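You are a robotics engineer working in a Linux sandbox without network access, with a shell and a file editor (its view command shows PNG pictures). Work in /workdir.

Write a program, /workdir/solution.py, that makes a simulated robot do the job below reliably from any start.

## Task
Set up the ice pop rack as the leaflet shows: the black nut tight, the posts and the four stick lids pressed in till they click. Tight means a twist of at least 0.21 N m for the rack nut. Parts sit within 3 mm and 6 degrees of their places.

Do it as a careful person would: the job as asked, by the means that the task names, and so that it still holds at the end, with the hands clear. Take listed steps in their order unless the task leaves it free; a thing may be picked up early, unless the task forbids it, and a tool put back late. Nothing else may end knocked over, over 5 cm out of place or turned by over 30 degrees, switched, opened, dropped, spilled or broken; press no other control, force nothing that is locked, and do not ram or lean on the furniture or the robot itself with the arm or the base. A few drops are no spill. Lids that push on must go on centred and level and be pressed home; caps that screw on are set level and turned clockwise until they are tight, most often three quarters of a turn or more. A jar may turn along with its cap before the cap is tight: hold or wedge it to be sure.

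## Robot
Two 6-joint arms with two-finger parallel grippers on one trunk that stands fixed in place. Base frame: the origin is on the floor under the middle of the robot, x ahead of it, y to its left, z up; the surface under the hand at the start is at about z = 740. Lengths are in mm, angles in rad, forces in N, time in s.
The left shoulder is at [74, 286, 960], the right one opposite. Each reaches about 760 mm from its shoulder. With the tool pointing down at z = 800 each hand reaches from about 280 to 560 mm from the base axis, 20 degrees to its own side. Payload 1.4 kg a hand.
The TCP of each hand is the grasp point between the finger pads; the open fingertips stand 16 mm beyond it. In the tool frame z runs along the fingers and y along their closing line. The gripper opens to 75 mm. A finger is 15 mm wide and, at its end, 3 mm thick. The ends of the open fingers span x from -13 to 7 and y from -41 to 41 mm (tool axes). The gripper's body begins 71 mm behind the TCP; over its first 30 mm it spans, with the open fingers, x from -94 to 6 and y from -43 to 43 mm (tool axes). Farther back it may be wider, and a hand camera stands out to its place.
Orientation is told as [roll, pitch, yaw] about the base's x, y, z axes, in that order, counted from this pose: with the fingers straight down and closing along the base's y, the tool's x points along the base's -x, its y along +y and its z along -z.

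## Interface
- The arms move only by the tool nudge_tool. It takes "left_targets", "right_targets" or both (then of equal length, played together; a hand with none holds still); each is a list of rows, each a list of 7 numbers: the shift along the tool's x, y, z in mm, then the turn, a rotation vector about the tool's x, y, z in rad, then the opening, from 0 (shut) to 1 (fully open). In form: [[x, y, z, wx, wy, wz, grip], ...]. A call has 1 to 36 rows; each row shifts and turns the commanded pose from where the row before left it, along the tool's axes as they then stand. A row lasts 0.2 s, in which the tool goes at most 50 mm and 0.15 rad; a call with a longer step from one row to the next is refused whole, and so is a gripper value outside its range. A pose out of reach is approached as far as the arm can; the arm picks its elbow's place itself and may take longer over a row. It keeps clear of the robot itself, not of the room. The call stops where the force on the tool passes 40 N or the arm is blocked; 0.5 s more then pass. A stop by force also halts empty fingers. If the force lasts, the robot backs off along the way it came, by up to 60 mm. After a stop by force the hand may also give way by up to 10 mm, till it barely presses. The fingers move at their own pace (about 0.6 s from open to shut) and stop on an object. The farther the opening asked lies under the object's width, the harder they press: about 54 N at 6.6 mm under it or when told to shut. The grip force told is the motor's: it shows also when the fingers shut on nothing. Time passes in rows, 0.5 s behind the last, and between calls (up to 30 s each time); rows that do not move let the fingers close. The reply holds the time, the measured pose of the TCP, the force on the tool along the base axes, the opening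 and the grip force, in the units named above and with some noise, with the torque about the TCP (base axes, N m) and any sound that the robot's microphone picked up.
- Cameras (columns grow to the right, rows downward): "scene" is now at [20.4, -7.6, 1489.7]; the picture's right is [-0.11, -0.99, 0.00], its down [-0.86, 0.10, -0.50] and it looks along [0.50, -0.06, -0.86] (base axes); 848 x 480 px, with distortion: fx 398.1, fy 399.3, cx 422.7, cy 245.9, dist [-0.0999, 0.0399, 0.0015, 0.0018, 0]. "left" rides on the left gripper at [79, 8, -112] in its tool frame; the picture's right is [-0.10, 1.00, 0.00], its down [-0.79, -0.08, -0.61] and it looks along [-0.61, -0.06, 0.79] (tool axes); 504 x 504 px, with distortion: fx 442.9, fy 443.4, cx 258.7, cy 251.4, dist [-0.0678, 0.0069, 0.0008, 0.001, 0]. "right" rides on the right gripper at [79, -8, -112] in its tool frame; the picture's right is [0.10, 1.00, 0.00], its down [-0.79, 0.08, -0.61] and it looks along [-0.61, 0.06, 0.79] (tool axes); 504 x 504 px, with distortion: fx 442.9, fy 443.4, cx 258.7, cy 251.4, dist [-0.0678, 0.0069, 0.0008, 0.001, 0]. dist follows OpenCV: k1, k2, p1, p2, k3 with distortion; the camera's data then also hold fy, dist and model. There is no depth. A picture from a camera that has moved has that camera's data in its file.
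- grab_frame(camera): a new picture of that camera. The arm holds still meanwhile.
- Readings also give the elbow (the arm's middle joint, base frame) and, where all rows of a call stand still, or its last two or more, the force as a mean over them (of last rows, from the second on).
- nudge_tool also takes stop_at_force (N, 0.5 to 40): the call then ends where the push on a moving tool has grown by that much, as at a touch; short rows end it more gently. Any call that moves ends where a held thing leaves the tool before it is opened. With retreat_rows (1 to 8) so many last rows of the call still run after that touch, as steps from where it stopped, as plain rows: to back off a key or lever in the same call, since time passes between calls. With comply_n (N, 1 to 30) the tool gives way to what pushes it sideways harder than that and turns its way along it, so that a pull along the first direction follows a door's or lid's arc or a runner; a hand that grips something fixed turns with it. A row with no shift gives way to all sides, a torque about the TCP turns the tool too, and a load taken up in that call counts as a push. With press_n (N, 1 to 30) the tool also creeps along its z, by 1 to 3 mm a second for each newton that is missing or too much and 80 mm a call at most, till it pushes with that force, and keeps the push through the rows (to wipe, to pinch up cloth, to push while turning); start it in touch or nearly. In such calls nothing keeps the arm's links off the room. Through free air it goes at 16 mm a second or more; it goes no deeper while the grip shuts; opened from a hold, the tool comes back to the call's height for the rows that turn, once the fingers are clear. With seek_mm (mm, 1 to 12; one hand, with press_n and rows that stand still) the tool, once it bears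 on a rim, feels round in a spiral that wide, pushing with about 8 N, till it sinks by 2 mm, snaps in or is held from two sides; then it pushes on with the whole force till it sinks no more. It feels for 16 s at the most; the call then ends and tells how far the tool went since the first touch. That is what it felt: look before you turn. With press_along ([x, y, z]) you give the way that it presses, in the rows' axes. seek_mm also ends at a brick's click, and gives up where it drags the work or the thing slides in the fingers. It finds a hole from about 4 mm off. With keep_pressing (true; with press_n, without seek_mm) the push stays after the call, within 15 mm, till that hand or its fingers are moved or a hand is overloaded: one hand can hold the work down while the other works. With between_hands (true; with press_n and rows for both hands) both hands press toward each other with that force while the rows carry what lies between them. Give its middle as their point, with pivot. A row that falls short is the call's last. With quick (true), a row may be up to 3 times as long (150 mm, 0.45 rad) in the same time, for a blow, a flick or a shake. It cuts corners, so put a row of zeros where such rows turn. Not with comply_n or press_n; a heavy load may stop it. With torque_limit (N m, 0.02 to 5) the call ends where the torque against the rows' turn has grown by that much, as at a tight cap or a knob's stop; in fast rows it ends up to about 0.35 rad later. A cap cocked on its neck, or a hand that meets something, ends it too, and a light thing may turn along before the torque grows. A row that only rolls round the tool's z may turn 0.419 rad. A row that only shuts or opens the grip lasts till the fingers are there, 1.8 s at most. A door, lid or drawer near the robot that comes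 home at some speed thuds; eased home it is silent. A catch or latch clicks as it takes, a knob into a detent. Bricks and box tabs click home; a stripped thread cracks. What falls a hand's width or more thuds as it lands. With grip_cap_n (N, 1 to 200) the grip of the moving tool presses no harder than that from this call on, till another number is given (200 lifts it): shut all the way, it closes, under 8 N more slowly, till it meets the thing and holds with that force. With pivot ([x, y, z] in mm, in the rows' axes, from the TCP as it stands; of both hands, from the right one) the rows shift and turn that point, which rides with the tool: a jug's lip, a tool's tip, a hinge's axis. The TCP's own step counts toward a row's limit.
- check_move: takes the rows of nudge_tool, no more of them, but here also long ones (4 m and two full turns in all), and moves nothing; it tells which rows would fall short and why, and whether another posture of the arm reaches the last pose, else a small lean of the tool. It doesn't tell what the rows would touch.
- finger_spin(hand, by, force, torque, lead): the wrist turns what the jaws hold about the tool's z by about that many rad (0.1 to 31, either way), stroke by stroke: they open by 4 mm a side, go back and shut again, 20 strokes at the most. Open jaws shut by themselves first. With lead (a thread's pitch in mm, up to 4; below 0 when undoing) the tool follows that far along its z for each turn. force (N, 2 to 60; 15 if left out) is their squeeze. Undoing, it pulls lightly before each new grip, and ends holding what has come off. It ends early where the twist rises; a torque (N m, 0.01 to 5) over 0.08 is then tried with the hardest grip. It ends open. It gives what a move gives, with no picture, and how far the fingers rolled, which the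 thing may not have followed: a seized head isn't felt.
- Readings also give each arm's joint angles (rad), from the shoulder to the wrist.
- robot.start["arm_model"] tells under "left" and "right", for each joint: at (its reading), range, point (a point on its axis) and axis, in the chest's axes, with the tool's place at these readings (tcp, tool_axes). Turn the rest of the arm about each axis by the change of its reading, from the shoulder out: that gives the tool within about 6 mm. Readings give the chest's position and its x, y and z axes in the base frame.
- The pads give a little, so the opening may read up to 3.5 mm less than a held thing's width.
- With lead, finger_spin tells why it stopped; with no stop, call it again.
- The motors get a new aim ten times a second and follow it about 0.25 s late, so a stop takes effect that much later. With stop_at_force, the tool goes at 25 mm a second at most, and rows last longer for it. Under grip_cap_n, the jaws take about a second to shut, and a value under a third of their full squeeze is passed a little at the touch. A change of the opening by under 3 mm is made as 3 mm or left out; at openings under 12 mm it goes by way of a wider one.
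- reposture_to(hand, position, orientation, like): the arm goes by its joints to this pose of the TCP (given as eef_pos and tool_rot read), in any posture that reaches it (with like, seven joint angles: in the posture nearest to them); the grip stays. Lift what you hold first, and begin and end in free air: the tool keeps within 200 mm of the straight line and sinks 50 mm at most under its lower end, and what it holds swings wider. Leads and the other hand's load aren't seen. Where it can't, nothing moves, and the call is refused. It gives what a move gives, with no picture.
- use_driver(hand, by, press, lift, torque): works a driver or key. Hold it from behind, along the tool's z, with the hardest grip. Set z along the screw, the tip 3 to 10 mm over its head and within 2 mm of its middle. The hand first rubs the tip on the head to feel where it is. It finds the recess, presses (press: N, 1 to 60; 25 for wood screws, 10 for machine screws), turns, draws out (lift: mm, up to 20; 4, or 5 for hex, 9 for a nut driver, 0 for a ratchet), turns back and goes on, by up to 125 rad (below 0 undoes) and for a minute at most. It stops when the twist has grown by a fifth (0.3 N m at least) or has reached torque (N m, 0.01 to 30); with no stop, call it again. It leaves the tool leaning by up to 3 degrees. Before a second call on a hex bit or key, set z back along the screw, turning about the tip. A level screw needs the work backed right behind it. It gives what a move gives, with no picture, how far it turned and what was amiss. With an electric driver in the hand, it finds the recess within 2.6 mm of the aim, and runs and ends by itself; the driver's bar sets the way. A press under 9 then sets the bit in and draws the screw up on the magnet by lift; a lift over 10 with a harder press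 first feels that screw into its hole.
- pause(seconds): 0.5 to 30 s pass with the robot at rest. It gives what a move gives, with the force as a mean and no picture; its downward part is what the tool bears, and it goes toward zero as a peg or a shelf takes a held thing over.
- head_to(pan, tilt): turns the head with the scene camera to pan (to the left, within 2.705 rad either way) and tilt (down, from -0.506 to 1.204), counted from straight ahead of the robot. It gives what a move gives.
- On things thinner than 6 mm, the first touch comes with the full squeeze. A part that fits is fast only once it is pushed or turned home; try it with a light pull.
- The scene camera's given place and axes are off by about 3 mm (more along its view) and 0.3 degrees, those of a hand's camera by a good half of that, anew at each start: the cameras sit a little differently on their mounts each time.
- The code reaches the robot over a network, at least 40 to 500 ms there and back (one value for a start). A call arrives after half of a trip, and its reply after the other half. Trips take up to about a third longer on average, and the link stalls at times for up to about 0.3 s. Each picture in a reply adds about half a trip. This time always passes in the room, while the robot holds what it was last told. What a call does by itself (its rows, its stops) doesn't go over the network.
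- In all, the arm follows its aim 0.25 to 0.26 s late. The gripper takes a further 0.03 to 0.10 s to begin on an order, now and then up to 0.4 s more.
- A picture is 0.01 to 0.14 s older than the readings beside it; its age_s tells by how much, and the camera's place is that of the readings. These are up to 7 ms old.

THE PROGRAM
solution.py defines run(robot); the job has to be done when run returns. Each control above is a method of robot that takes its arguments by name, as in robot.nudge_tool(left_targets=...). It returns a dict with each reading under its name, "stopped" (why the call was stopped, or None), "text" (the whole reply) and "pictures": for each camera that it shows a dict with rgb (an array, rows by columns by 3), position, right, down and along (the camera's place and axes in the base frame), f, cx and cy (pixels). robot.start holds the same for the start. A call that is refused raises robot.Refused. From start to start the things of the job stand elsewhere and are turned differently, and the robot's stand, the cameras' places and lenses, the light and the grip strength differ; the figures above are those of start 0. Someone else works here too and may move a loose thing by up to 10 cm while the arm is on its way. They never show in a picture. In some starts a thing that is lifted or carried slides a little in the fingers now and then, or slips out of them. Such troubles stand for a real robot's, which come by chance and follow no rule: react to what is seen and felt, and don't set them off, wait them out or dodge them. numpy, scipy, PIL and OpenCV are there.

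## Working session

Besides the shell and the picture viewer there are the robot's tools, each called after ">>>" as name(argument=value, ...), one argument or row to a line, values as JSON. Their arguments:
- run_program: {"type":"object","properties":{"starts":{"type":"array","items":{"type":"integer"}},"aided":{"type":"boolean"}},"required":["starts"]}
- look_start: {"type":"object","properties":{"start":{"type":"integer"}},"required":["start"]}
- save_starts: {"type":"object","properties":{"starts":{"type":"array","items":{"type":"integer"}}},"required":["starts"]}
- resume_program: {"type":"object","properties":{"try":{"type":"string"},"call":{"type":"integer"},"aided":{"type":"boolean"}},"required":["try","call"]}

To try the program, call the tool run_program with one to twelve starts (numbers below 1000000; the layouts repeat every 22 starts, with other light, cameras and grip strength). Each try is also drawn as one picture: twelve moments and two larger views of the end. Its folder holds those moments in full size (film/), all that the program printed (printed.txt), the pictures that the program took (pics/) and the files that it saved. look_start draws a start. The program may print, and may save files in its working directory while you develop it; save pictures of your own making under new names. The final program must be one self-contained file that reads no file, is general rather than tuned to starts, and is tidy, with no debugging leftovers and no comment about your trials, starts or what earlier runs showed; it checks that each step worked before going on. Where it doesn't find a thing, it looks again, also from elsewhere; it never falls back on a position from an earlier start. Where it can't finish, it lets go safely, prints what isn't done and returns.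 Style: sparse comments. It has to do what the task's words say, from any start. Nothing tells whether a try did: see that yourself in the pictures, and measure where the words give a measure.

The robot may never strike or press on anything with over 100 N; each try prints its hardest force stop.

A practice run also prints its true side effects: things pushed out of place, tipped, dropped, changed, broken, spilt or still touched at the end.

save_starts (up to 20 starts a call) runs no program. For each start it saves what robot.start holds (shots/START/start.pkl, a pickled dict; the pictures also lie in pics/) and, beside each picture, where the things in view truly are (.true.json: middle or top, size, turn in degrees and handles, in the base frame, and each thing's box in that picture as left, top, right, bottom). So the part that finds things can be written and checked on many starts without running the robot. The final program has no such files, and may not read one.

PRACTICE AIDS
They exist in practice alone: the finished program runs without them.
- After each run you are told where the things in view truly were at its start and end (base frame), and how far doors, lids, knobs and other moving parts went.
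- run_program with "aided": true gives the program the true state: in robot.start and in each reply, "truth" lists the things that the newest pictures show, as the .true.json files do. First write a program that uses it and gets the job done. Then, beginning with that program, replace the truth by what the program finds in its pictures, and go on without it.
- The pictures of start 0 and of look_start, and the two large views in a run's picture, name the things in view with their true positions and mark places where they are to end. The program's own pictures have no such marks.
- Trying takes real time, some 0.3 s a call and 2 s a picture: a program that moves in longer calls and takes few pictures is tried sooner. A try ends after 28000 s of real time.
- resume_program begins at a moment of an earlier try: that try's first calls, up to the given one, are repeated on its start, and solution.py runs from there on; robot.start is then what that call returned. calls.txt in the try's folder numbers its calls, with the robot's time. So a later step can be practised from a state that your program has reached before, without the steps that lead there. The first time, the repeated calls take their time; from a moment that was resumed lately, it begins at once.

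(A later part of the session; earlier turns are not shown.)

```bash
cd /workdir; ls; ls src dev; wc -l src/*.py; awk 'length>120 {print FILENAME": "FNR": "$0}' src/*.py; cat dev/build.sh
```

```text
dev
log.txt
pics
runs
shots
solution.py
src
start0
dev:
a.png
armfit.py
b.png
ba.py
ba2.py
build.sh
c1.py
c2.py
cal2.py
cal3.py
cal4.py
cal5.py
caldata.pkl
calfix.py
drops.py
ed.py
edges0.pkl
edges10.pkl
exp1.py
exp2.py
exp3.py
exp4.py
exp5.py
exp6.py
g1.py
g2.py
geo.py
h.py
held.py
held0.pkl
held1.pkl
kin.py
kin0.py
lg.sh
m1.py
m2.py
m3.py
m4.py
mk.sh
mont.py
mot0.py
n1.py
n2.py
o0.txt
o1.txt
p1.py
p2.py
p3.py
p4.py
par.sh
px0.pkl
px10.pkl
q1.py
q2.py
q3.py
r1.py
r10.py
r2.py
r3.py
r4.py
r5.py
r6.py
r7.py
r7s.py
r8.py
r9.py
rv.py
s1.py
s2.py
s3.py
s4.py
s5.py
s6.py
s7.py
s8.py
sh1.py
sh2.py
sh3.py
sv.py
t.py
t1.py
t1.txt
t2.py
t3.py
t4.py
t5.py
t6.py
t7.py
t8.py
t9.py
tail.py
truth.py
v1.py
v10.py
v2.py
v3.py
v4.py
v5.py
v6.py
v7.py
v8.py
v9.py
vis0.py
w0.pkl
w1.pkl
w10.pkl
w11.pkl
w12.pkl
w13.pkl
w14.pkl
w15.pkl
w16.pkl
w17.pkl
w18.pkl
w19.pkl
w2.pkl
w3.pkl
w4.pkl
w5.pkl
w6.pkl
w7.pkl
w8.pkl
w9.pkl
x1.py
x5.py
x_look.py
x_nut.py

src:
a_geometry.py
b_shapes.py
c_arm.py
d_space.py
e_view.py
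f_world.py
g_plan.py
h_job.py
   178 src/a_geometry.py
   255 src/b_shapes.py
   229 src/c_arm.py
   110 src/d_space.py
   320 src/e_view.py
   533 src/f_world.py
   255 src/g_plan.py
   486 src/h_job.py
  2366 total
src/b_shapes.py: 174:     return Shape(SHAPES["base"].blocks + [b for kind, x in seated for b in moved(SHAPES[kind].blocks, x, SEATS[kind].z)])
src/d_space.py: 76:             usable = nodes[:2] + [q for q in nodes[2:] if slack(q) > 0.05 and self.gap(arm.balls(q, hand), margin) > margin]
src/e_view.py: 176:         return Fit(pose, information, score, np.average(hits * (1 - spilt), weights=np.maximum(outline.weights, 1)), share)
src/e_view.py: 301:         template, angles = np.zeros((2, 2 * half + 1, 2 * half + 1)), 2 * (np.arctan2(tangents[:, Y], tangents[:, X]) + turn)
src/e_view.py: 320:     return [(match, shift(z=height) @ pose) for match, pose in peaks(matches, turns, CELLS[::2, ::2])[:3] if match > 0.3]
src/f_world.py: 177:         return view.locate(thing.shape, thing.tint, pose, doubt, self.in_front(view, thing.shape, pose, thing), self.rng)
src/f_world.py: 221:             leads = [(match, pose, view) for view, ground in zip(views, maps) for match, pose in footprints(kind, ground)]
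src/f_world.py: 225:             leads = [(match, pose, view) for match, pose in footprints(kind, ground) for view in self.facing(views, kind, pose)]
src/f_world.py: 233:                 if fit.score > (GOOD if kind == "base" else FAIR) and fit.share > 0.45 and fit.score + 0.3 * fit.share > best[0]:
src/f_world.py: 262:             u, v = np.int32(view.pixels(apply(thing.place(), view.outline(thing.shape, thing.place(), [], 2000)[0].points))).T
src/f_world.py: 280:                 guesses += [pose for _, pose in self.standing(kind) if lookup(view.silhouette(SHAPES[kind], pose), centre)]
src/f_world.py: 420:                     lengths.append(norm(np.ptp(view.pixels(apply(pose, post.shape.middles)), axis=0)) * (fit.share > 0.5))
src/f_world.py: 435:                 leads += [(match, shift(z=height) @ pose, view) for match, pose in traces(grain, points, tangents, 1, count)
src/f_world.py: 454:                       traces(grain / (seen[..., None] + 0.3), edges.points, edges.tangents, 2)[:3] if self.on_table(pose[:3, 3])]
src/g_plan.py: 14:                   (ALONG, 37.6, 50, 5, 1), (ACROSS, 20.5, 50, 8, 1), (ALONG, 35.3, 20, 4, 1.5), (ACROSS, 17.8, 20, 8, 1.5)],
src/g_plan.py: 17:     "flat lid": [(ACROSS, 8, height, 5, 0) for height in (24, 32, 41)] + [(ALONG, 17.8, height, 5, 0.7) for height in (24, 32, 41)]
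src/g_plan.py: 66:                                         (40, 56, crosswise, 5, 2), (120, 56, crosswise, 5, 3), (80, 23, lengthwise, 0, 4)):
src/g_plan.py: 124:     disc = np.vstack([np.c_[ring(r), np.full((RING, 2), (21, 20))] for r in np.arange(radius - 20, 0, -35)] + [[0, 0, 21, 20]])
src/g_plan.py: 246:         costs += np.where(np.abs(tools[..., Z, Y]) < 0.3, 0.2 * norm(self.arm.rough_joints(tools) - self.arm.q, axis=-1), np.inf)
src/h_job.py: 175:             goals = shift(z=berth.hover + np.arange(40.0 * (thing.kind == "plate"), -1, -10)) @ berth.pose @ inv(thing.pose)
src/h_job.py: 310:                 strokes += [(min(NUT_STEP * (b - a), 3) + 1.5 * pitch, arm, poses[a:b]) for a, b in edges.reshape(-1, 2)]
src/h_job.py: 372:         spare = [seat_berth(rack, kind, at, 2 if at == x else 3) for at in self.world.open_seats(kind) if kind in CLICKING]
cd /workdir; cat src/[a-z]_*.py $@ > solution.py; python -c "import solution" ; wc -l solution.py; date
```

```bash
cd /workdir; cat src/a_geometry.py src/b_shapes.py src/c_arm.py
```

```text
"""Sets up the ice pop rack: posts, plate, nut, molds and lids, in the leaflet's order.

The hand cameras find the parts by fitting their shapes to edges; the same fits calibrate the arms.
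Lengths are in mm, angles in rad, poses are 4 x 4 matrices.
"""

import heapq
from collections import namedtuple
from functools import cache, cached_property

import cv2
import numpy as np
from scipy.linalg import block_diag
from scipy.spatial.transform import Rotation

TABLE = 740.0
DOWN = np.diag([-1.0, 1.0, -1.0, 1.0])
X, Y, Z = range(3)
rad = np.radians
norm = np.linalg.norm


class Setback(Exception):
    """A step did not work and has to be planned again."""


# ---------------------------------------------------------------- poses


def identity(shape):
    return np.broadcast_to(np.eye(4), shape + (4, 4)).copy()


def spin(axis, angle):
    m = identity(np.shape(angle))
    i, j = (axis + 1) % 3, (axis + 2) % 3
    m[..., i, i] = m[..., j, j] = np.cos(angle)
    m[..., j, i] = np.sin(angle)
    m[..., i, j] = -m[..., j, i]
    return m


def shift(x=0.0, y=0.0, z=0.0):
    m = identity(np.broadcast(x, y, z).shape)
    m[..., X, 3], m[..., Y, 3], m[..., Z, 3] = x, y, z
    return m


def inv(m):
    out = identity(m.shape[:-2])
    out[..., :3, :3] = np.swapaxes(m[..., :3, :3], -1, -2)
    out[..., :3, 3:] = -out[..., :3, :3] @ m[..., :3, 3:]
    return out


def apply(m, points):
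    if np.ndim(points) == 1:
        return m[..., :3, :3] @ points + m[..., :3, 3]
    return points @ np.swapaxes(m[..., :3, :3], -1, -2) + m[..., None, :3, 3]


def twist(v):
    """The pose with shift v[:3] and rotation vector v[3:]."""
    v = np.array(v, float)
    m = identity(v.shape[:-1])
    m[..., :3, :3] = Rotation.from_rotvec(v[..., 3:]).as_matrix()
    m[..., :3, 3] = v[..., :3]
    return m


def untwist(m):
    return np.concatenate([m[..., :3, 3], Rotation.from_matrix(m[..., :3, :3]).as_rotvec()], -1)


def apart(a, b):
    """Distance and angle between two poses."""
    v = untwist(inv(a) @ b)
    return norm(v[..., :3], axis=-1), norm(v[..., 3:], axis=-1)


def about(point, m):
    return shift(*point) @ m @ shift(*-np.asarray(point))


def unit(v):
    return v / (norm(v, axis=-1, keepdims=True) + 1e-9)


def align(a, b):
    """The least turn that takes the direction a to b."""
    axis = np.cross(a, b)
    return twist([0, 0, 0, *unit(axis) * np.arctan2(norm(axis), np.dot(a, b))])


def heading(m):
    return np.arctan2(m[Y, X], m[X, X])


def lean(m):
    return np.arccos(np.clip(m[..., Z, Z], -1, 1))


def lattice(*axes):
    return [a.ravel() for a in np.meshgrid(*axes, indexing="ij")]


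# ---------------------------------------------------------------- arm kinematics

UPPER_ARM, FOREARM, ELBOW_BEND, WRIST_DROP = 264.0, np.hypot(245, 60), np.arctan2(60, 245), 74.0
WRIST = np.array([-44.0, 0.0, -166.3])
JOINT_AXES = (Z, Y, Y, Y, X, Z)
LOW = np.array([-2.2, -1.2, ELBOW_BEND + 0.12, -1.535, 0.035, -2.059])
HIGH = np.array([1.9, 2.059, 2.9, 1.535, 3.106, 2.059])


def shoulder(side):
    return np.array([60.0, 300.0 * side, 960.0])


def chain(side, q):
    """The frames of the six joints and of the tool."""
    q = np.moveaxis(q, -1, 0)
    links = (
        spin(Z, -side * q[0]),
        shift(x=20) @ spin(Y, q[1]),
        shift(z=UPPER_ARM) @ spin(Y, q[2] - np.pi / 2),
        shift(245, 0, 60) @ spin(Y, q[3] - np.pi / 2),
        shift(z=-WRIST_DROP) @ spin(X, side * (q[4] - np.pi / 2)),
        spin(Z, side * q[5]),
        DOWN @ shift(*-WRIST),
    )
    frames = [shift(*shoulder(side))]
    for link in links:
        frames.append(frames[-1] @ link)
    return np.stack(frames[1:], -3)


def joint_lines(side, frames):
    signs = (-side, 1, 1, 1, side, side)
    axes = np.stack([signs[j] * frames[..., j, :3, a] for j, a in enumerate(JOINT_AXES)], -2)
    return frames[..., :6, :3, 3], axes


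def solve(side, pose):
    """Joint angles for tool poses; for a pose out of reach the elbow is straight, which is under its range."""
    w = apply(pose, WRIST) - shoulder(side)
    azimuth = np.arctan2(w[..., Y], w[..., X])
    m = spin(Z, -azimuth) @ pose @ DOWN
    pitch = np.arctan2(m[..., 0, 2], m[..., 2, 2])
    roll = np.arcsin(np.clip(-m[..., 1, 2], -1, 1))
    yaw = np.arctan2(m[..., 1, 0], m[..., 1, 1])
    x = np.hypot(w[..., X], w[..., Y]) - 20 + WRIST_DROP * np.sin(pitch)
    z = w[..., Z] + WRIST_DROP * np.cos(pitch)
    cosine = (x * x + z * z - UPPER_ARM**2 - FOREARM**2) / (2 * UPPER_ARM * FOREARM)
    elbow = np.arccos(np.clip(cosine, -1, 1))
    q2 = np.arctan2(x, z) - np.arctan2(FOREARM * np.sin(elbow), UPPER_ARM + FOREARM * np.cos(elbow))
    q3 = elbow + ELBOW_BEND
    q4 = (pitch - q2 - q3) % (2 * np.pi) - np.pi
    return np.stack([-side * azimuth, q2, q3, q4, np.pi / 2 + side * roll, side * yaw], -1)


def slack(q):
    return np.minimum(q - LOW, HIGH - q).min(-1)


def gravity_torques(side, q):
    """What the links' weight puts on the joints, in N m."""
    frames = chain(side, q)
    p, axes = joint_lines(side, frames)
    hand = apply(frames[..., 6, :, :], np.array([-35.0, 0, -100]))
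    centres = [(p[..., j, :] + p[..., j + 1, :]) / 2 for j in (1, 2, 3)] + [p[..., 4, :], hand]
    torques = np.zeros(np.shape(q))
    for j, (centre, mass) in enumerate(zip(centres, (1.2, 1.0, 0.45, 0.4, 0.8)), 2):
        moment = np.cross(centre[..., None, :] - p, [0, 0, -0.00981 * mass])
        torques[..., :j] += (moment * axes).sum(-1)[..., :j]
    return torques


# ---------------------------------------------------------------- shapes

RING = 24

# A prism or cone along z; a section is a radius or (half length, half width, corner radius).
Block = namedtuple("Block", "z0 z1 section top x y hole", defaults=(None, 0.0, 0.0, False))


def half_sizes(section):
    return np.array((section,) * 3 if np.isscalar(section) else section, float)


def ring(section):
    a, b, r = half_sizes(section)
    n = RING // 4
    if a == b == r:
        t, a, b, r = (np.arange(n) + 0.5) / n * np.pi / 2, *[r * 1.005] * 3
    else:
        t = np.linspace(0, np.pi / 2, n)
    quarter = np.c_[a - r + r * np.cos(t), b - r + r * np.sin(t)]
    return np.vstack([quarter, quarter[::-1] * [-1, 1], -quarter, quarter[::-1] * [1, -1]])


def moved(blocks, x, z):
    return [b._replace(z0=b.z0 + z, z1=b.z1 + z, x=b.x + x) for b in blocks]


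def hole(z0, z1, section, x=0.0, y=0.0):
    return Block(z0, z1, section, None, x, y, True)


def tube(z0, z1, outer, inner, x=0.0, y=0.0):
    return [Block(z0, z1, outer, None, x, y), hole(z0, z1, inner, x, y)]


Outline = namedtuple("Outline", "points tangents middles weights holes")


class Shape:
    def __init__(self, blocks, squeeze=np.eye(3)):
        self.blocks, self.roughness = blocks, 0.3
        self.holes = np.array([b.hole for b in blocks])
        self.cavities = np.array([b.hole and b.top is not None for b in blocks])
        self.rings = np.array([
            [np.c_[ring(section) + (b.x, b.y), np.full(RING, z)]
             for z, section in ((b.z0, b.section), (b.z1, b.top or b.section))]
            for b in blocks
        ]) @ squeeze
        low, high = self.rings[:, 0], self.rings[:, 1]
        sides = unit(np.cross(np.roll(low + high, -1, 1) - low - high, high - low))
        caps = np.broadcast_to([[0, 0, -1.0], [0, 0, 1.0]], (len(blocks), 2, 3))
        self.normals = np.concatenate([sides, caps], 1)
        self.offsets = np.c_[(sides * low).sum(-1), -low[:, 0, Z], high[:, 0, Z]]
        self.middles = self.rings.mean((1, 2))
        self.radii = norm(self.rings - self.middles[:, None, None], axis=-1).max((1, 2))
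        self.hulls = self.rings[~self.holes].reshape(-1, 2 * RING, 3)
        self.corners = self.hulls.reshape(-1, 3)
        self.middle = (self.corners.min(0) + self.corners.max(0)) / 2
        self.radius = norm(self.corners - self.middle, axis=1).max()

    def hides(self, points, eye):
        """Which points the shape hides from the eye."""
        for normals, offsets in zip(self.normals[self.cavities], self.offsets[self.cavities]):
            mouth = points + (eye - points) * (offsets[-1] - points[:, Z:]) / (eye[Z] - points[:, Z:])
            inside = (np.array([points, mouth]) @ normals.T < offsets + 0.2).all((0, 2))
            points = np.where(inside[:, None], mouth, points)
        rays = eye - points
        to_middle = self.middles - points[:, None]
        along = np.maximum(np.einsum("nsk,nk->ns", to_middle, unit(rays)), 0)
        n, s = np.nonzero(((to_middle**2).sum(-1) - along**2 < self.radii**2) & ~self.holes)
        height = np.einsum("mfk,mk->mf", self.normals[s], points[n]) - self.offsets[s] + 0.1
        slope = np.einsum("mfk,mk->mf", self.normals[s], rays[n])
        t = -height / np.where(np.abs(slope) < 1e-9, 1e-9, slope)
        enters = np.where(slope < 0, t, 0).max(1, initial=0)
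        hidden = np.zeros(len(points), bool)
        hidden[n[enters < np.where(slope < 0, 1, t).min(1, initial=1)]] = True
        return hidden

    def clearance(self, balls):
        """Roughly how far the balls stay from each solid block."""
        solid = ~self.holes
        heights = np.einsum("sfk,...nk->...nsf", self.normals[solid], balls[..., :3]) - self.offsets[solid]
        return (heights.max(-1) - balls[..., 3:]).min(-2)

    def outline(self, eye, step):
        """Points on the edges that face the eye, step rad apart; creases weigh less than contours."""
        front = self.normals @ eye > self.offsets
        sides, caps, solid = front[:, None, :RING], front[:, RING:, None], ~self.holes[:, None, None]
        rims = np.where(solid, np.where(sides & caps, 0.4, sides | caps), 1.0 * caps)
        rims[self.cavities, 0] = 2 * rims[self.cavities, 1]
        uprights = (sides != np.roll(sides, 1, -1)) & solid
        weights = np.concatenate([rims, uprights], 1)
        starts = np.concatenate([self.rings, self.rings[:, :1]], 1)[weights > 0]
        ends = np.concatenate([np.roll(self.rings, -1, 2), self.rings[:, 1:]], 1)[weights > 0]
        lengths = norm(unit(starts - eye) - unit(ends - eye), axis=1)
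        total = np.cumsum(lengths)
        marks = np.arange(step / 2, total[-1], step)
        e = np.searchsorted(total, marks)
        points = ends[e] + (starts - ends)[e] * ((total[e] - marks) / lengths[e])[:, None]
        block = np.nonzero(weights)[0][e]
        middles = self.middles[block]
        middles = np.where(self.holes[block, None], points + (points - middles) * [1, 1, 0], middles)
        return Outline(points, unit(ends - starts)[e], middles, weights[weights > 0][e], self.holes[block])

    @cached_property
    def slices(self):
        """The blocks cut into short pieces."""
        pieces = []
        for low, high in self.rings[~self.holes]:
            cuts = np.linspace(low, high, int((high[0, Z] - low[0, Z]) / 9) + 2)
            pieces += [np.vstack(pair) for pair in zip(cuts, cuts[1:])]
        return np.array(pieces)

    @cached_property
    def balls(self):
        """Small balls (x, y, z, radius) on the skin."""
        points = []
        for piece in self.slices.reshape(-1, RING, 3):
            for a, b in zip(piece, np.roll(piece, -1, 0)):
                points += list(np.linspace(a, b, int(norm(b - a) / 8) + 1, endpoint=False))
        points = np.array(points)
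        points = points[np.unique(np.round(points / 10), axis=0, return_index=True)[1]]
        return np.c_[points, np.full(len(points), 1.0)]


BOTH = (-1, 1)
POST_X, ROUND_X, FLAT_X = 142.0, 54.0, 103.0
BOARD, REST = 7.7, 14.0
HOLDERS = ((0.0, -80.0), (-50.0, -80.0))
TUBES = [(36.0 * s, 48.0 * t) for s in BOTH for t in BOTH]

SHAPES = {kind: Shape(blocks) for kind, blocks in {
    "base": [Block(0, BOARD, (165, 55, 14.4)), Block(BOARD, 88, 7.7), Block(88, 106, 3.9)]
    + [b for s in BOTH for b in tube(BOARD, 21, 12, 6.4, s * POST_X)],
    "plate": tube(0, 5, (156, 28, 8.7), 4.5) + [
        hole(0, 5, section, s * x) for s in BOTH
        for x, section in ((POST_X, 4.9), (ROUND_X, 16.5), (FLAT_X, (11.5, 20.3, 0.3)))],
    "plate rest": [Block(0, 5, (100, 6, 0.3))] + [Block(0, REST, (5, 28, 0.3), x=80 * s) for s in BOTH],
    "mold board": [Block(0, BOARD, (80, 125, 12.4))]
    + [b for s in BOTH for b in tube(BOARD, 29.6, 19, 15.8, 39 * s, 79.2)]
    + [b for s in BOTH for b in tube(BOARD, 29.6, (14, 23, 0.3), (10, 19, 0.3), 38 * s)]
    + [b for at in HOLDERS for b in tube(BOARD, 19.5, 9.5, 6.5, *at)],
    "lid board": [Block(0, BOARD, (75, 95, 12))] + [b for at in TUBES for b in tube(BOARD, 66, 10.9, 6.3, *at)],
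    "post": [Block(0, 11, 5.9), Block(11, 78, 8.8), Block(78, 86.6, 4.4), Block(86.6, 88, 4.4, 3.1)],
    "nut": tube(0, 5, 9, 4.2) + tube(5, 22, 14.4, 4.2),
    "round mold": [Block(0, 76, 12.5, 16.5), Block(76, 88, 20), Block(2.5, 88, 10, 14, hole=True)],
    "flat mold": [Block(0, 76, (8, 16.9, 3.5), (11.4, 19.8, 3.5)), Block(76, 88, (15, 23.7, 5.7)),
                  Block(2.5, 88, (5.6, 14.5, 2), (8.8, 17.6, 2.5), hole=True)],
    "round lid": [Block(-49.7, 1.2, 3.1), Block(1.2, 7.1, 13), Block(7.1, 10.9, 20.9), Block(10.9, 50, 7)],
    "flat lid": [Block(-49.6, 1.2, (1.5, 5, 0.6)), Block(1.2, 7.1, (7.7, 16.9, 0.6)),
                 Block(7.1, 11, (15.9, 24.8, 6.9)), Block(11, 49.8, (3.9, 8.9, 2.5))],
}.items()}
SHAPES["nut"].roughness = 0.6  # its lobes are left out

TINTS = {"nut": "black", "round mold": "pink", "flat mold": "teal", "round lid": "yellow", "flat lid": "orange",
         "post": "grey"}

# Places on the base, in the leaflet's order: x and z when seated, how far above that the part is let go, the
# heights above that at which it has to find an opening, and the height under which it counts as in.
Seat = namedtuple("Seat", "xs z drop gates stall")
SEATS = {
    "post": Seat((-POST_X, POST_X), 10, 2.5, (8.5,), 4),
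    "plate": Seat((0.0,), 88, 0, (18, 9.5), 3.5),
    "nut": Seat((0.0,), 93, 7, (6,), 4.5),
    "round mold": Seat((-ROUND_X, ROUND_X), 17, 8, (68,), 20),
    "flat mold": Seat((-FLAT_X, FLAT_X), 17, 8, (68,), 20),
    "round lid": Seat((-ROUND_X, ROUND_X), 97.9, 2, (55, 4), 1.5),
    "flat lid": Seat((-FLAT_X, FLAT_X), 97.9, 2, (55, 4), 1.5),
}
CLICKING = ("post", "round lid", "flat lid")


def rack_shape(seated):
    return Shape(SHAPES["base"].blocks + [b for kind, x in seated for b in moved(SHAPES[kind].blocks, x, SEATS[kind].z)])


@cache
def held_shape(kind, width):
    """A flat lid gives while it is held by the edges of its handle."""
    if kind == "flat lid" and 12 < width < 17:
        return Shape(SHAPES[kind].blocks, np.diag([1, width / 17, 1]))
    return SHAPES[kind]


def is_round(kind):
    return np.isscalar(SHAPES[kind].blocks[0].section)


def on_plane(kind, pose):
    return shift(z=-apply(pose, SHAPES[kind].corners)[:, Z].min()) @ pose


@cache
def rests(kind):
    """The poses in which a part can rest on the plane z = 0."""
    poses = []
    for face in spin(Z, np.array([0.0] if is_round(kind) else [0, np.pi / 2])):
        corners = apply(face, SHAPES[kind].corners)
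        profile = cv2.convexHull(np.float32(corners[:, [X, Z]]))[:, 0]
        for a, b in zip(profile, np.roll(profile, -1, 0)):
            if norm(b - a) > 15 and a[0] + b[0] > -0.1:
                poses.append(on_plane(kind, spin(Y, np.arctan2(*(b - a)[::-1])) @ face))
    return poses


def headings(kind, rest, count):
    """The turns about the vertical that make a resting part look different."""
    turns = np.arange(count) * 2 * np.pi / count
    return turns if abs(rest[Z, Z]) < 0.99 else turns[:1 if is_round(kind) else count // 2]


@cache
def attitudes(kind, tumbled):
    """Poses of a part on the plane z = 0 in all headings: at rest, or also tumbled against something."""
    poses = list(rests(kind))
    if tumbled:
        leans, rolls = lattice(rad(np.arange(20, 170, 20)), np.arange(1 if is_round(kind) else 4) * np.pi / 4)
        poses += [on_plane(kind, pose) for pose in spin(Y, leans) @ spin(Z, rolls)]
    return np.array([spin(Z, turn) @ pose for pose in poses for turn in headings(kind, pose, 24)])


# A finger from its tip back: z, x of its back edge, thickness. Its front edge is at x = 8.
FINGER = np.array([(16, -7, 3), (10, -13, 4.5), (0, -22, 7), (-20, -40, 12.5), (-38, -65, 18), (-50, -100, 22),
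                   (-62, -100, 26)], float)
PAD, CAMERA = np.array([0.0, 0.0, 10.0]), np.array([79.0, 0.0, -112.0])


def finger_balls():
    balls = []
    for z in (14.5, 10, 4, -3, -12, -23, -36, -51):
        back, thickness = (np.interp(-z, -FINGER[:, 0], FINGER[:, k]) for k in (1, 2))
        r = thickness / 2
        count = int((8 - back) / max(7, 2 * r)) + 2
        balls += [(x, r, z, r) for x in np.linspace(back + r, 8 - r, count)]
    return np.array(balls)


FINGER_BALLS = finger_balls()
HAND_BALLS = np.array(
    [(x, y, -74, 12) for x in (-84, -63, -42, -21, -1) for y in (-35, -12, 12, 35)]
    + [(-44, 0, z, 31) for z in (-112, -140, -170)] + [(-80, y, -98, 15) for y in (-18, 18)]
    + [(x, 0, -122, 9) for x in (0, 20, 40, 60)] + [(88, 0, -122, 9)], float)
ARM_BALLS = ((2, (150, 0, 55), 34), (2, (200, 0, 60), 34), (3, (0, 0, 0), 42), (3, (66, 0, -WRIST_DROP), 36))


def hand_balls(width):
    finger = FINGER_BALLS + [0, width / 2, 0, 0]
    return np.vstack([finger, finger * [1, -1, 1, 1], HAND_BALLS])


def carry(pose, balls):
    points = apply(pose, balls[:, :3])
    return np.concatenate([points, np.broadcast_to(balls[:, 3:], points.shape[:-1] + (1,))], -1)


# ---------------------------------------------------------------- arms

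OPEN = 75.0
PARKED = np.array([-0.9, -0.1, 1.9, 1.2, np.pi / 2, 0.0])

# How an arm truly differs from its readings: its mount, joint zeros, sag under weight, the camera's
# mount, and a remainder that holds only near the posture of the last picture.
MOUNT, ZEROS, SAG, LENS, LOCAL = slice(0, 6), slice(6, 12), slice(12, 16), slice(16, 22), slice(22, 28)
ERROR_MEAN = np.r_[0, 0, 0, 0, -0.012, 0, np.zeros(6), 0.0007, 0.002, 0.009, 0.016, 0, 0, -1, np.zeros(9)]
ERROR_SPREAD = np.r_[11, 8, 8, rad([0.4, 0.5, 0.4]), rad([0.7, 0.7, 0.7, 3.2, 3.2, 3.2]), 0.0005, 0.002, 0.005, 0.008,
                     1.2, 1.2, 1.2, rad([0.2] * 3), 0.7, 0.7, 0.7, rad([0.16] * 3)]
JOINT_GIVE = rad([0.13, 0.13, 0.13, 3.5, 3.5, 3.5])  # per N m


def camera_pose(picture):
    u, _, v = np.linalg.svd(np.c_[picture["right"], picture["down"], picture["along"]])
    pose = shift(*picture["position"])
    pose[:3, :3] = u @ v
    return pose


def straight(a, b):
    """Closely spaced poses from a to b."""
    v = untwist(inv(a) @ b)
    return a @ twist(np.linspace(0, 1, int(max(norm(v[:3]) / 2, norm(v[3:]) / 0.006)) + 25)[:, None] * v)


def paced(poses, step):
    """Picks rows from closely spaced poses: at most step mm apart, easing in and out."""
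    distance, angle = apart(poses[:-1], poses[1:])
    effort = np.r_[0, np.cumsum(np.maximum(distance, angle * 330))] / step
    if effort[-1] < 0.5:
        return poses[-1:]
    shares = np.cumsum([0.5] + [1] * int(np.ceil(max(effort[-1] - 1.4, 0))) + [0.6, 0.3])
    return poses[np.minimum(np.searchsorted(effort, effort[-1] * shares / shares[-1] - 1e-9), len(poses) - 1)]


def between(a, b, step):
    return np.linspace(a, b, int(np.abs(b - a).max() / step) + 2)


class Arm:
    def __init__(self, robot, name):
        self.robot, self.name, self.side = robot, name, 1 if name == "left" else -1
        self.slot = np.arange(len(ERROR_MEAN)) + (name == "right") * len(ERROR_MEAN)
        self.heard, self.held_width = "", 0.0
        self.held = self.grasp = self.taken = None
        self.read(robot.start)
        self.command, self.opening = self.pose, OPEN
        self.lead = self.free_lead = np.zeros(6)
        self.lens = robot.start["pictures"][name]
        self.lens_mount, self.lens_offsets = inv(self.pose) @ camera_pose(self.lens), [np.zeros(6)]
        self.error, self.anchor = ERROR_MEAN.copy(), self.q

    def read(self, reply):
        self.pose = shift(*reply[self.name + "_eef_pos"])
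        self.pose[:3, :3] = Rotation.from_euler("xyz", reply[self.name + "_tool_rot"]).as_matrix() @ DOWN[:3, :3]
        self.q = solve(self.side, self.pose)
        self.force = np.array(reply[self.name + "_ft_force"], float)
        self.torque = np.array(reply[self.name + "_torque"], float)
        self.width = reply[self.name + "_grip_width"]
        self.stopped = reply.get("stopped") or ""
        self.heard += " ".join(line for line in reply.get("text", "").split("\n") if line.startswith("heard"))

    def picture(self):
        """Takes a picture; its camera's place also tells where the arm has come to rest."""
        picture = self.robot.grab_frame(camera=self.name)["pictures"][self.name]
        camera = camera_pose(picture)
        self.lens_offsets.append(untwist(inv(self.pose @ self.lens_mount) @ camera))
        self.pose = camera @ inv(self.lens_mount @ twist(np.mean(self.lens_offsets, 0)))
        self.q = solve(self.side, self.pose)
        return picture

    def mount(self):
        return about(shoulder(self.side), twist(self.error[MOUNT]))

    def sag(self, q):
        return np.r_[0, self.error[SAG], 0] * gravity_torques(self.side, q)

    def frames(self, q):
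        return self.mount() @ chain(self.side, q + self.error[ZEROS])

    def nearness(self, q):
        return np.exp(-norm(q - self.anchor) / 0.8)

    def local(self, q):
        return self.lens_mount @ twist(self.nearness(q) * self.error[LOCAL]) @ inv(self.lens_mount)

    def tool(self, q=None):
        """The true pose of the tool at the joint readings q."""
        q = self.q if q is None else q
        return self.frames(q + self.sag(q))[6] @ self.local(q)

    def eye(self):
        """The camera's pose in the tool's frame."""
        return self.lens_mount @ twist(self.error[LENS])

    def sensitivity(self, q, point):
        """How each of the errors shifts and turns a point that rides with the camera."""
        def turning(centres, axes):
            return np.c_[np.cross(axes, point - centres), axes].T

        def floating(pose):
            return np.c_[np.r_[pose[:3, :3], np.zeros((3, 3))], turning(pose[:3, 3], pose[:3, :3].T)]

        joints, camera = turning(*joint_lines(self.side, self.frames(q))), floating(self.tool(q) @ self.eye())
        sagging = (joints * gravity_torques(self.side, q))[:, 1:5]
        return np.c_[floating(shift(*shoulder(self.side))), joints, sagging, camera, camera]

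    def rough_joints(self, tools):
        return solve(self.side, inv(self.mount()) @ tools) - self.error[ZEROS]

    def joints(self, tool):
        """The joint readings at which the tool truly has this pose."""
        q = self.rough_joints(tool)
        for _ in range(2):
            q = self.rough_joints(tool @ inv(self.local(q))) - self.sag(q)
        return q

    def balls(self, q, hand):
        """Balls round the forearm and wrist, and those of hand (given in the tool's frame)."""
        frames = self.frames(q)
        parts = [carry(frames[..., k, :, :], np.array([[*at, r]])) for k, at, r in ARM_BALLS]
        camera = (88, 8 * self.side, -122, 17)
        return np.concatenate(parts + [carry(frames[..., 6, :, :], np.vstack([camera, hand]))], -2)

    def hand(self, sway=0.0):
        """Balls round the hand and what it holds, which may turn in the jaws by so many rad."""
        balls = hand_balls(max(self.width, self.opening))
        if not self.held:
            return balls
        load = carry(self.held.pose, self.held.shape.balls)
        load[:, 3] += sway * np.maximum(norm(load[:, :3] - PAD, axis=1) - 40, 0)
        return np.vstack([balls, load])

    def shut(self):
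        return self.width < 0.8

    def holding(self):
        """Whether the jaws still stand as they did on taking the part."""
        return self.held and not self.shut() and abs(self.width - self.held_width) < 5

    def squared(self, pose):
        """A held part's pose, keeping only the slide and the turn that the shut jaws allow."""
        off = untwist(shift(*-PAD) @ pose @ self.grasp @ shift(*PAD))
        return about(PAD, twist(off * [1, 0, 1, 0, 1, 0])) @ inv(self.grasp)

    def clicked(self):
        return "snap" in self.heard

    def play(self, poses, **options):
        """Commands these poses, one to a row. False if the move was stopped."""
        for first in range(0, len(poses), 36):
            goals = np.array(poses[first:first + 36])
            steps = untwist(inv(np.array([self.command, *goals[:-1]])) @ goals)
            rows = [[*step, self.opening / OPEN] for step in steps.tolist()]
            try:
                self.read(self.robot.nudge_tool(**{self.name + "_targets": rows}, **options))
            except self.robot.Refused as refusal:
                raise Setback(f"a move was refused: {refusal}") from None
            self.command = self.pose if self.stopped else goals[-1]
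            if self.stopped:
                return False
        return True

    def travel(self, route):
        legs = [chain(self.side, between(a, b, 0.004))[:, 6] for a, b in zip([self.q, *route], route)]
        fading = np.linspace(1, 0, len(legs[0]))[:, None] * untwist(inv(legs[0][0]) @ self.command)
        legs[0] = legs[0] @ twist(fading)
        arrived = self.play([pose for leg in legs for pose in paced(leg, 42)])
        self.settle()
        self.free_lead = self.lead
        return arrived

    def settle(self):
        """Notes how far the command has to lead the tool in free air."""
        self.lead = solve(self.side, self.command) - self.q

    def command_for(self, tool):
        return chain(self.side, self.joints(tool) + self.lead)[6]

    def follow(self, tools, **options):
        return self.play([self.command_for(tool) for tool in tools], **options)

    def slide(self, tool, step=20, **options):
        """Leads the command straight to a true pose, whatever holds the tool back."""
        return self.play(paced(straight(self.command, self.command_for(tool)), step), **options)

    def near(self, tool, step, within):
        """Goes straight to a true pose and corrects until it is about that close; False if something is in the way."""
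        for _ in range(4):
            distance, angle = apart(self.tool(), tool)
            if distance + 90 * angle < within:
                break
            self.settle()
            if not self.slide(tool, step) or apart(self.command, chain(self.side, self.q + self.free_lead)[6])[0] > 7:
                self.lead = self.free_lead
                self.relax()
                return False
        self.settle()
        return True

    def reach(self, tool, step, within):
        if not self.near(tool, step, within):
            raise Setback(f"the {self.name} arm is held back")

    def relax(self):
        """Takes back the push of a tool that is in touch."""
        self.play(paced(straight(self.command, chain(self.side, self.q + self.lead)[6]), 8))

    def wiggle(self):
        """How far the tool follows a gentle wiggle of 12 mm."""
        middle, ends = shift(z=1) @ self.command, []
        for side in (6, -6, 0):
            self.play(paced(straight(self.command, middle @ shift(y=side)), 4))
            ends.append(self.tool())
        return apart(*ends[:2])[0]

    def grip(self, opening, force=200):
        self.opening = float(np.clip(opening, 0, OPEN))
        self.play([self.command], grip_cap_n=force)

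    def yielding(self, q, force):
        """How far the joints give when the tool pushes with this force."""
        frames = chain(self.side, q)
        points, axes = joint_lines(self.side, frames)
        return JOINT_GIVE * (np.cross(frames[..., 6:, :3, 3] - points, force) * axes).sum(-1) / 1000
```

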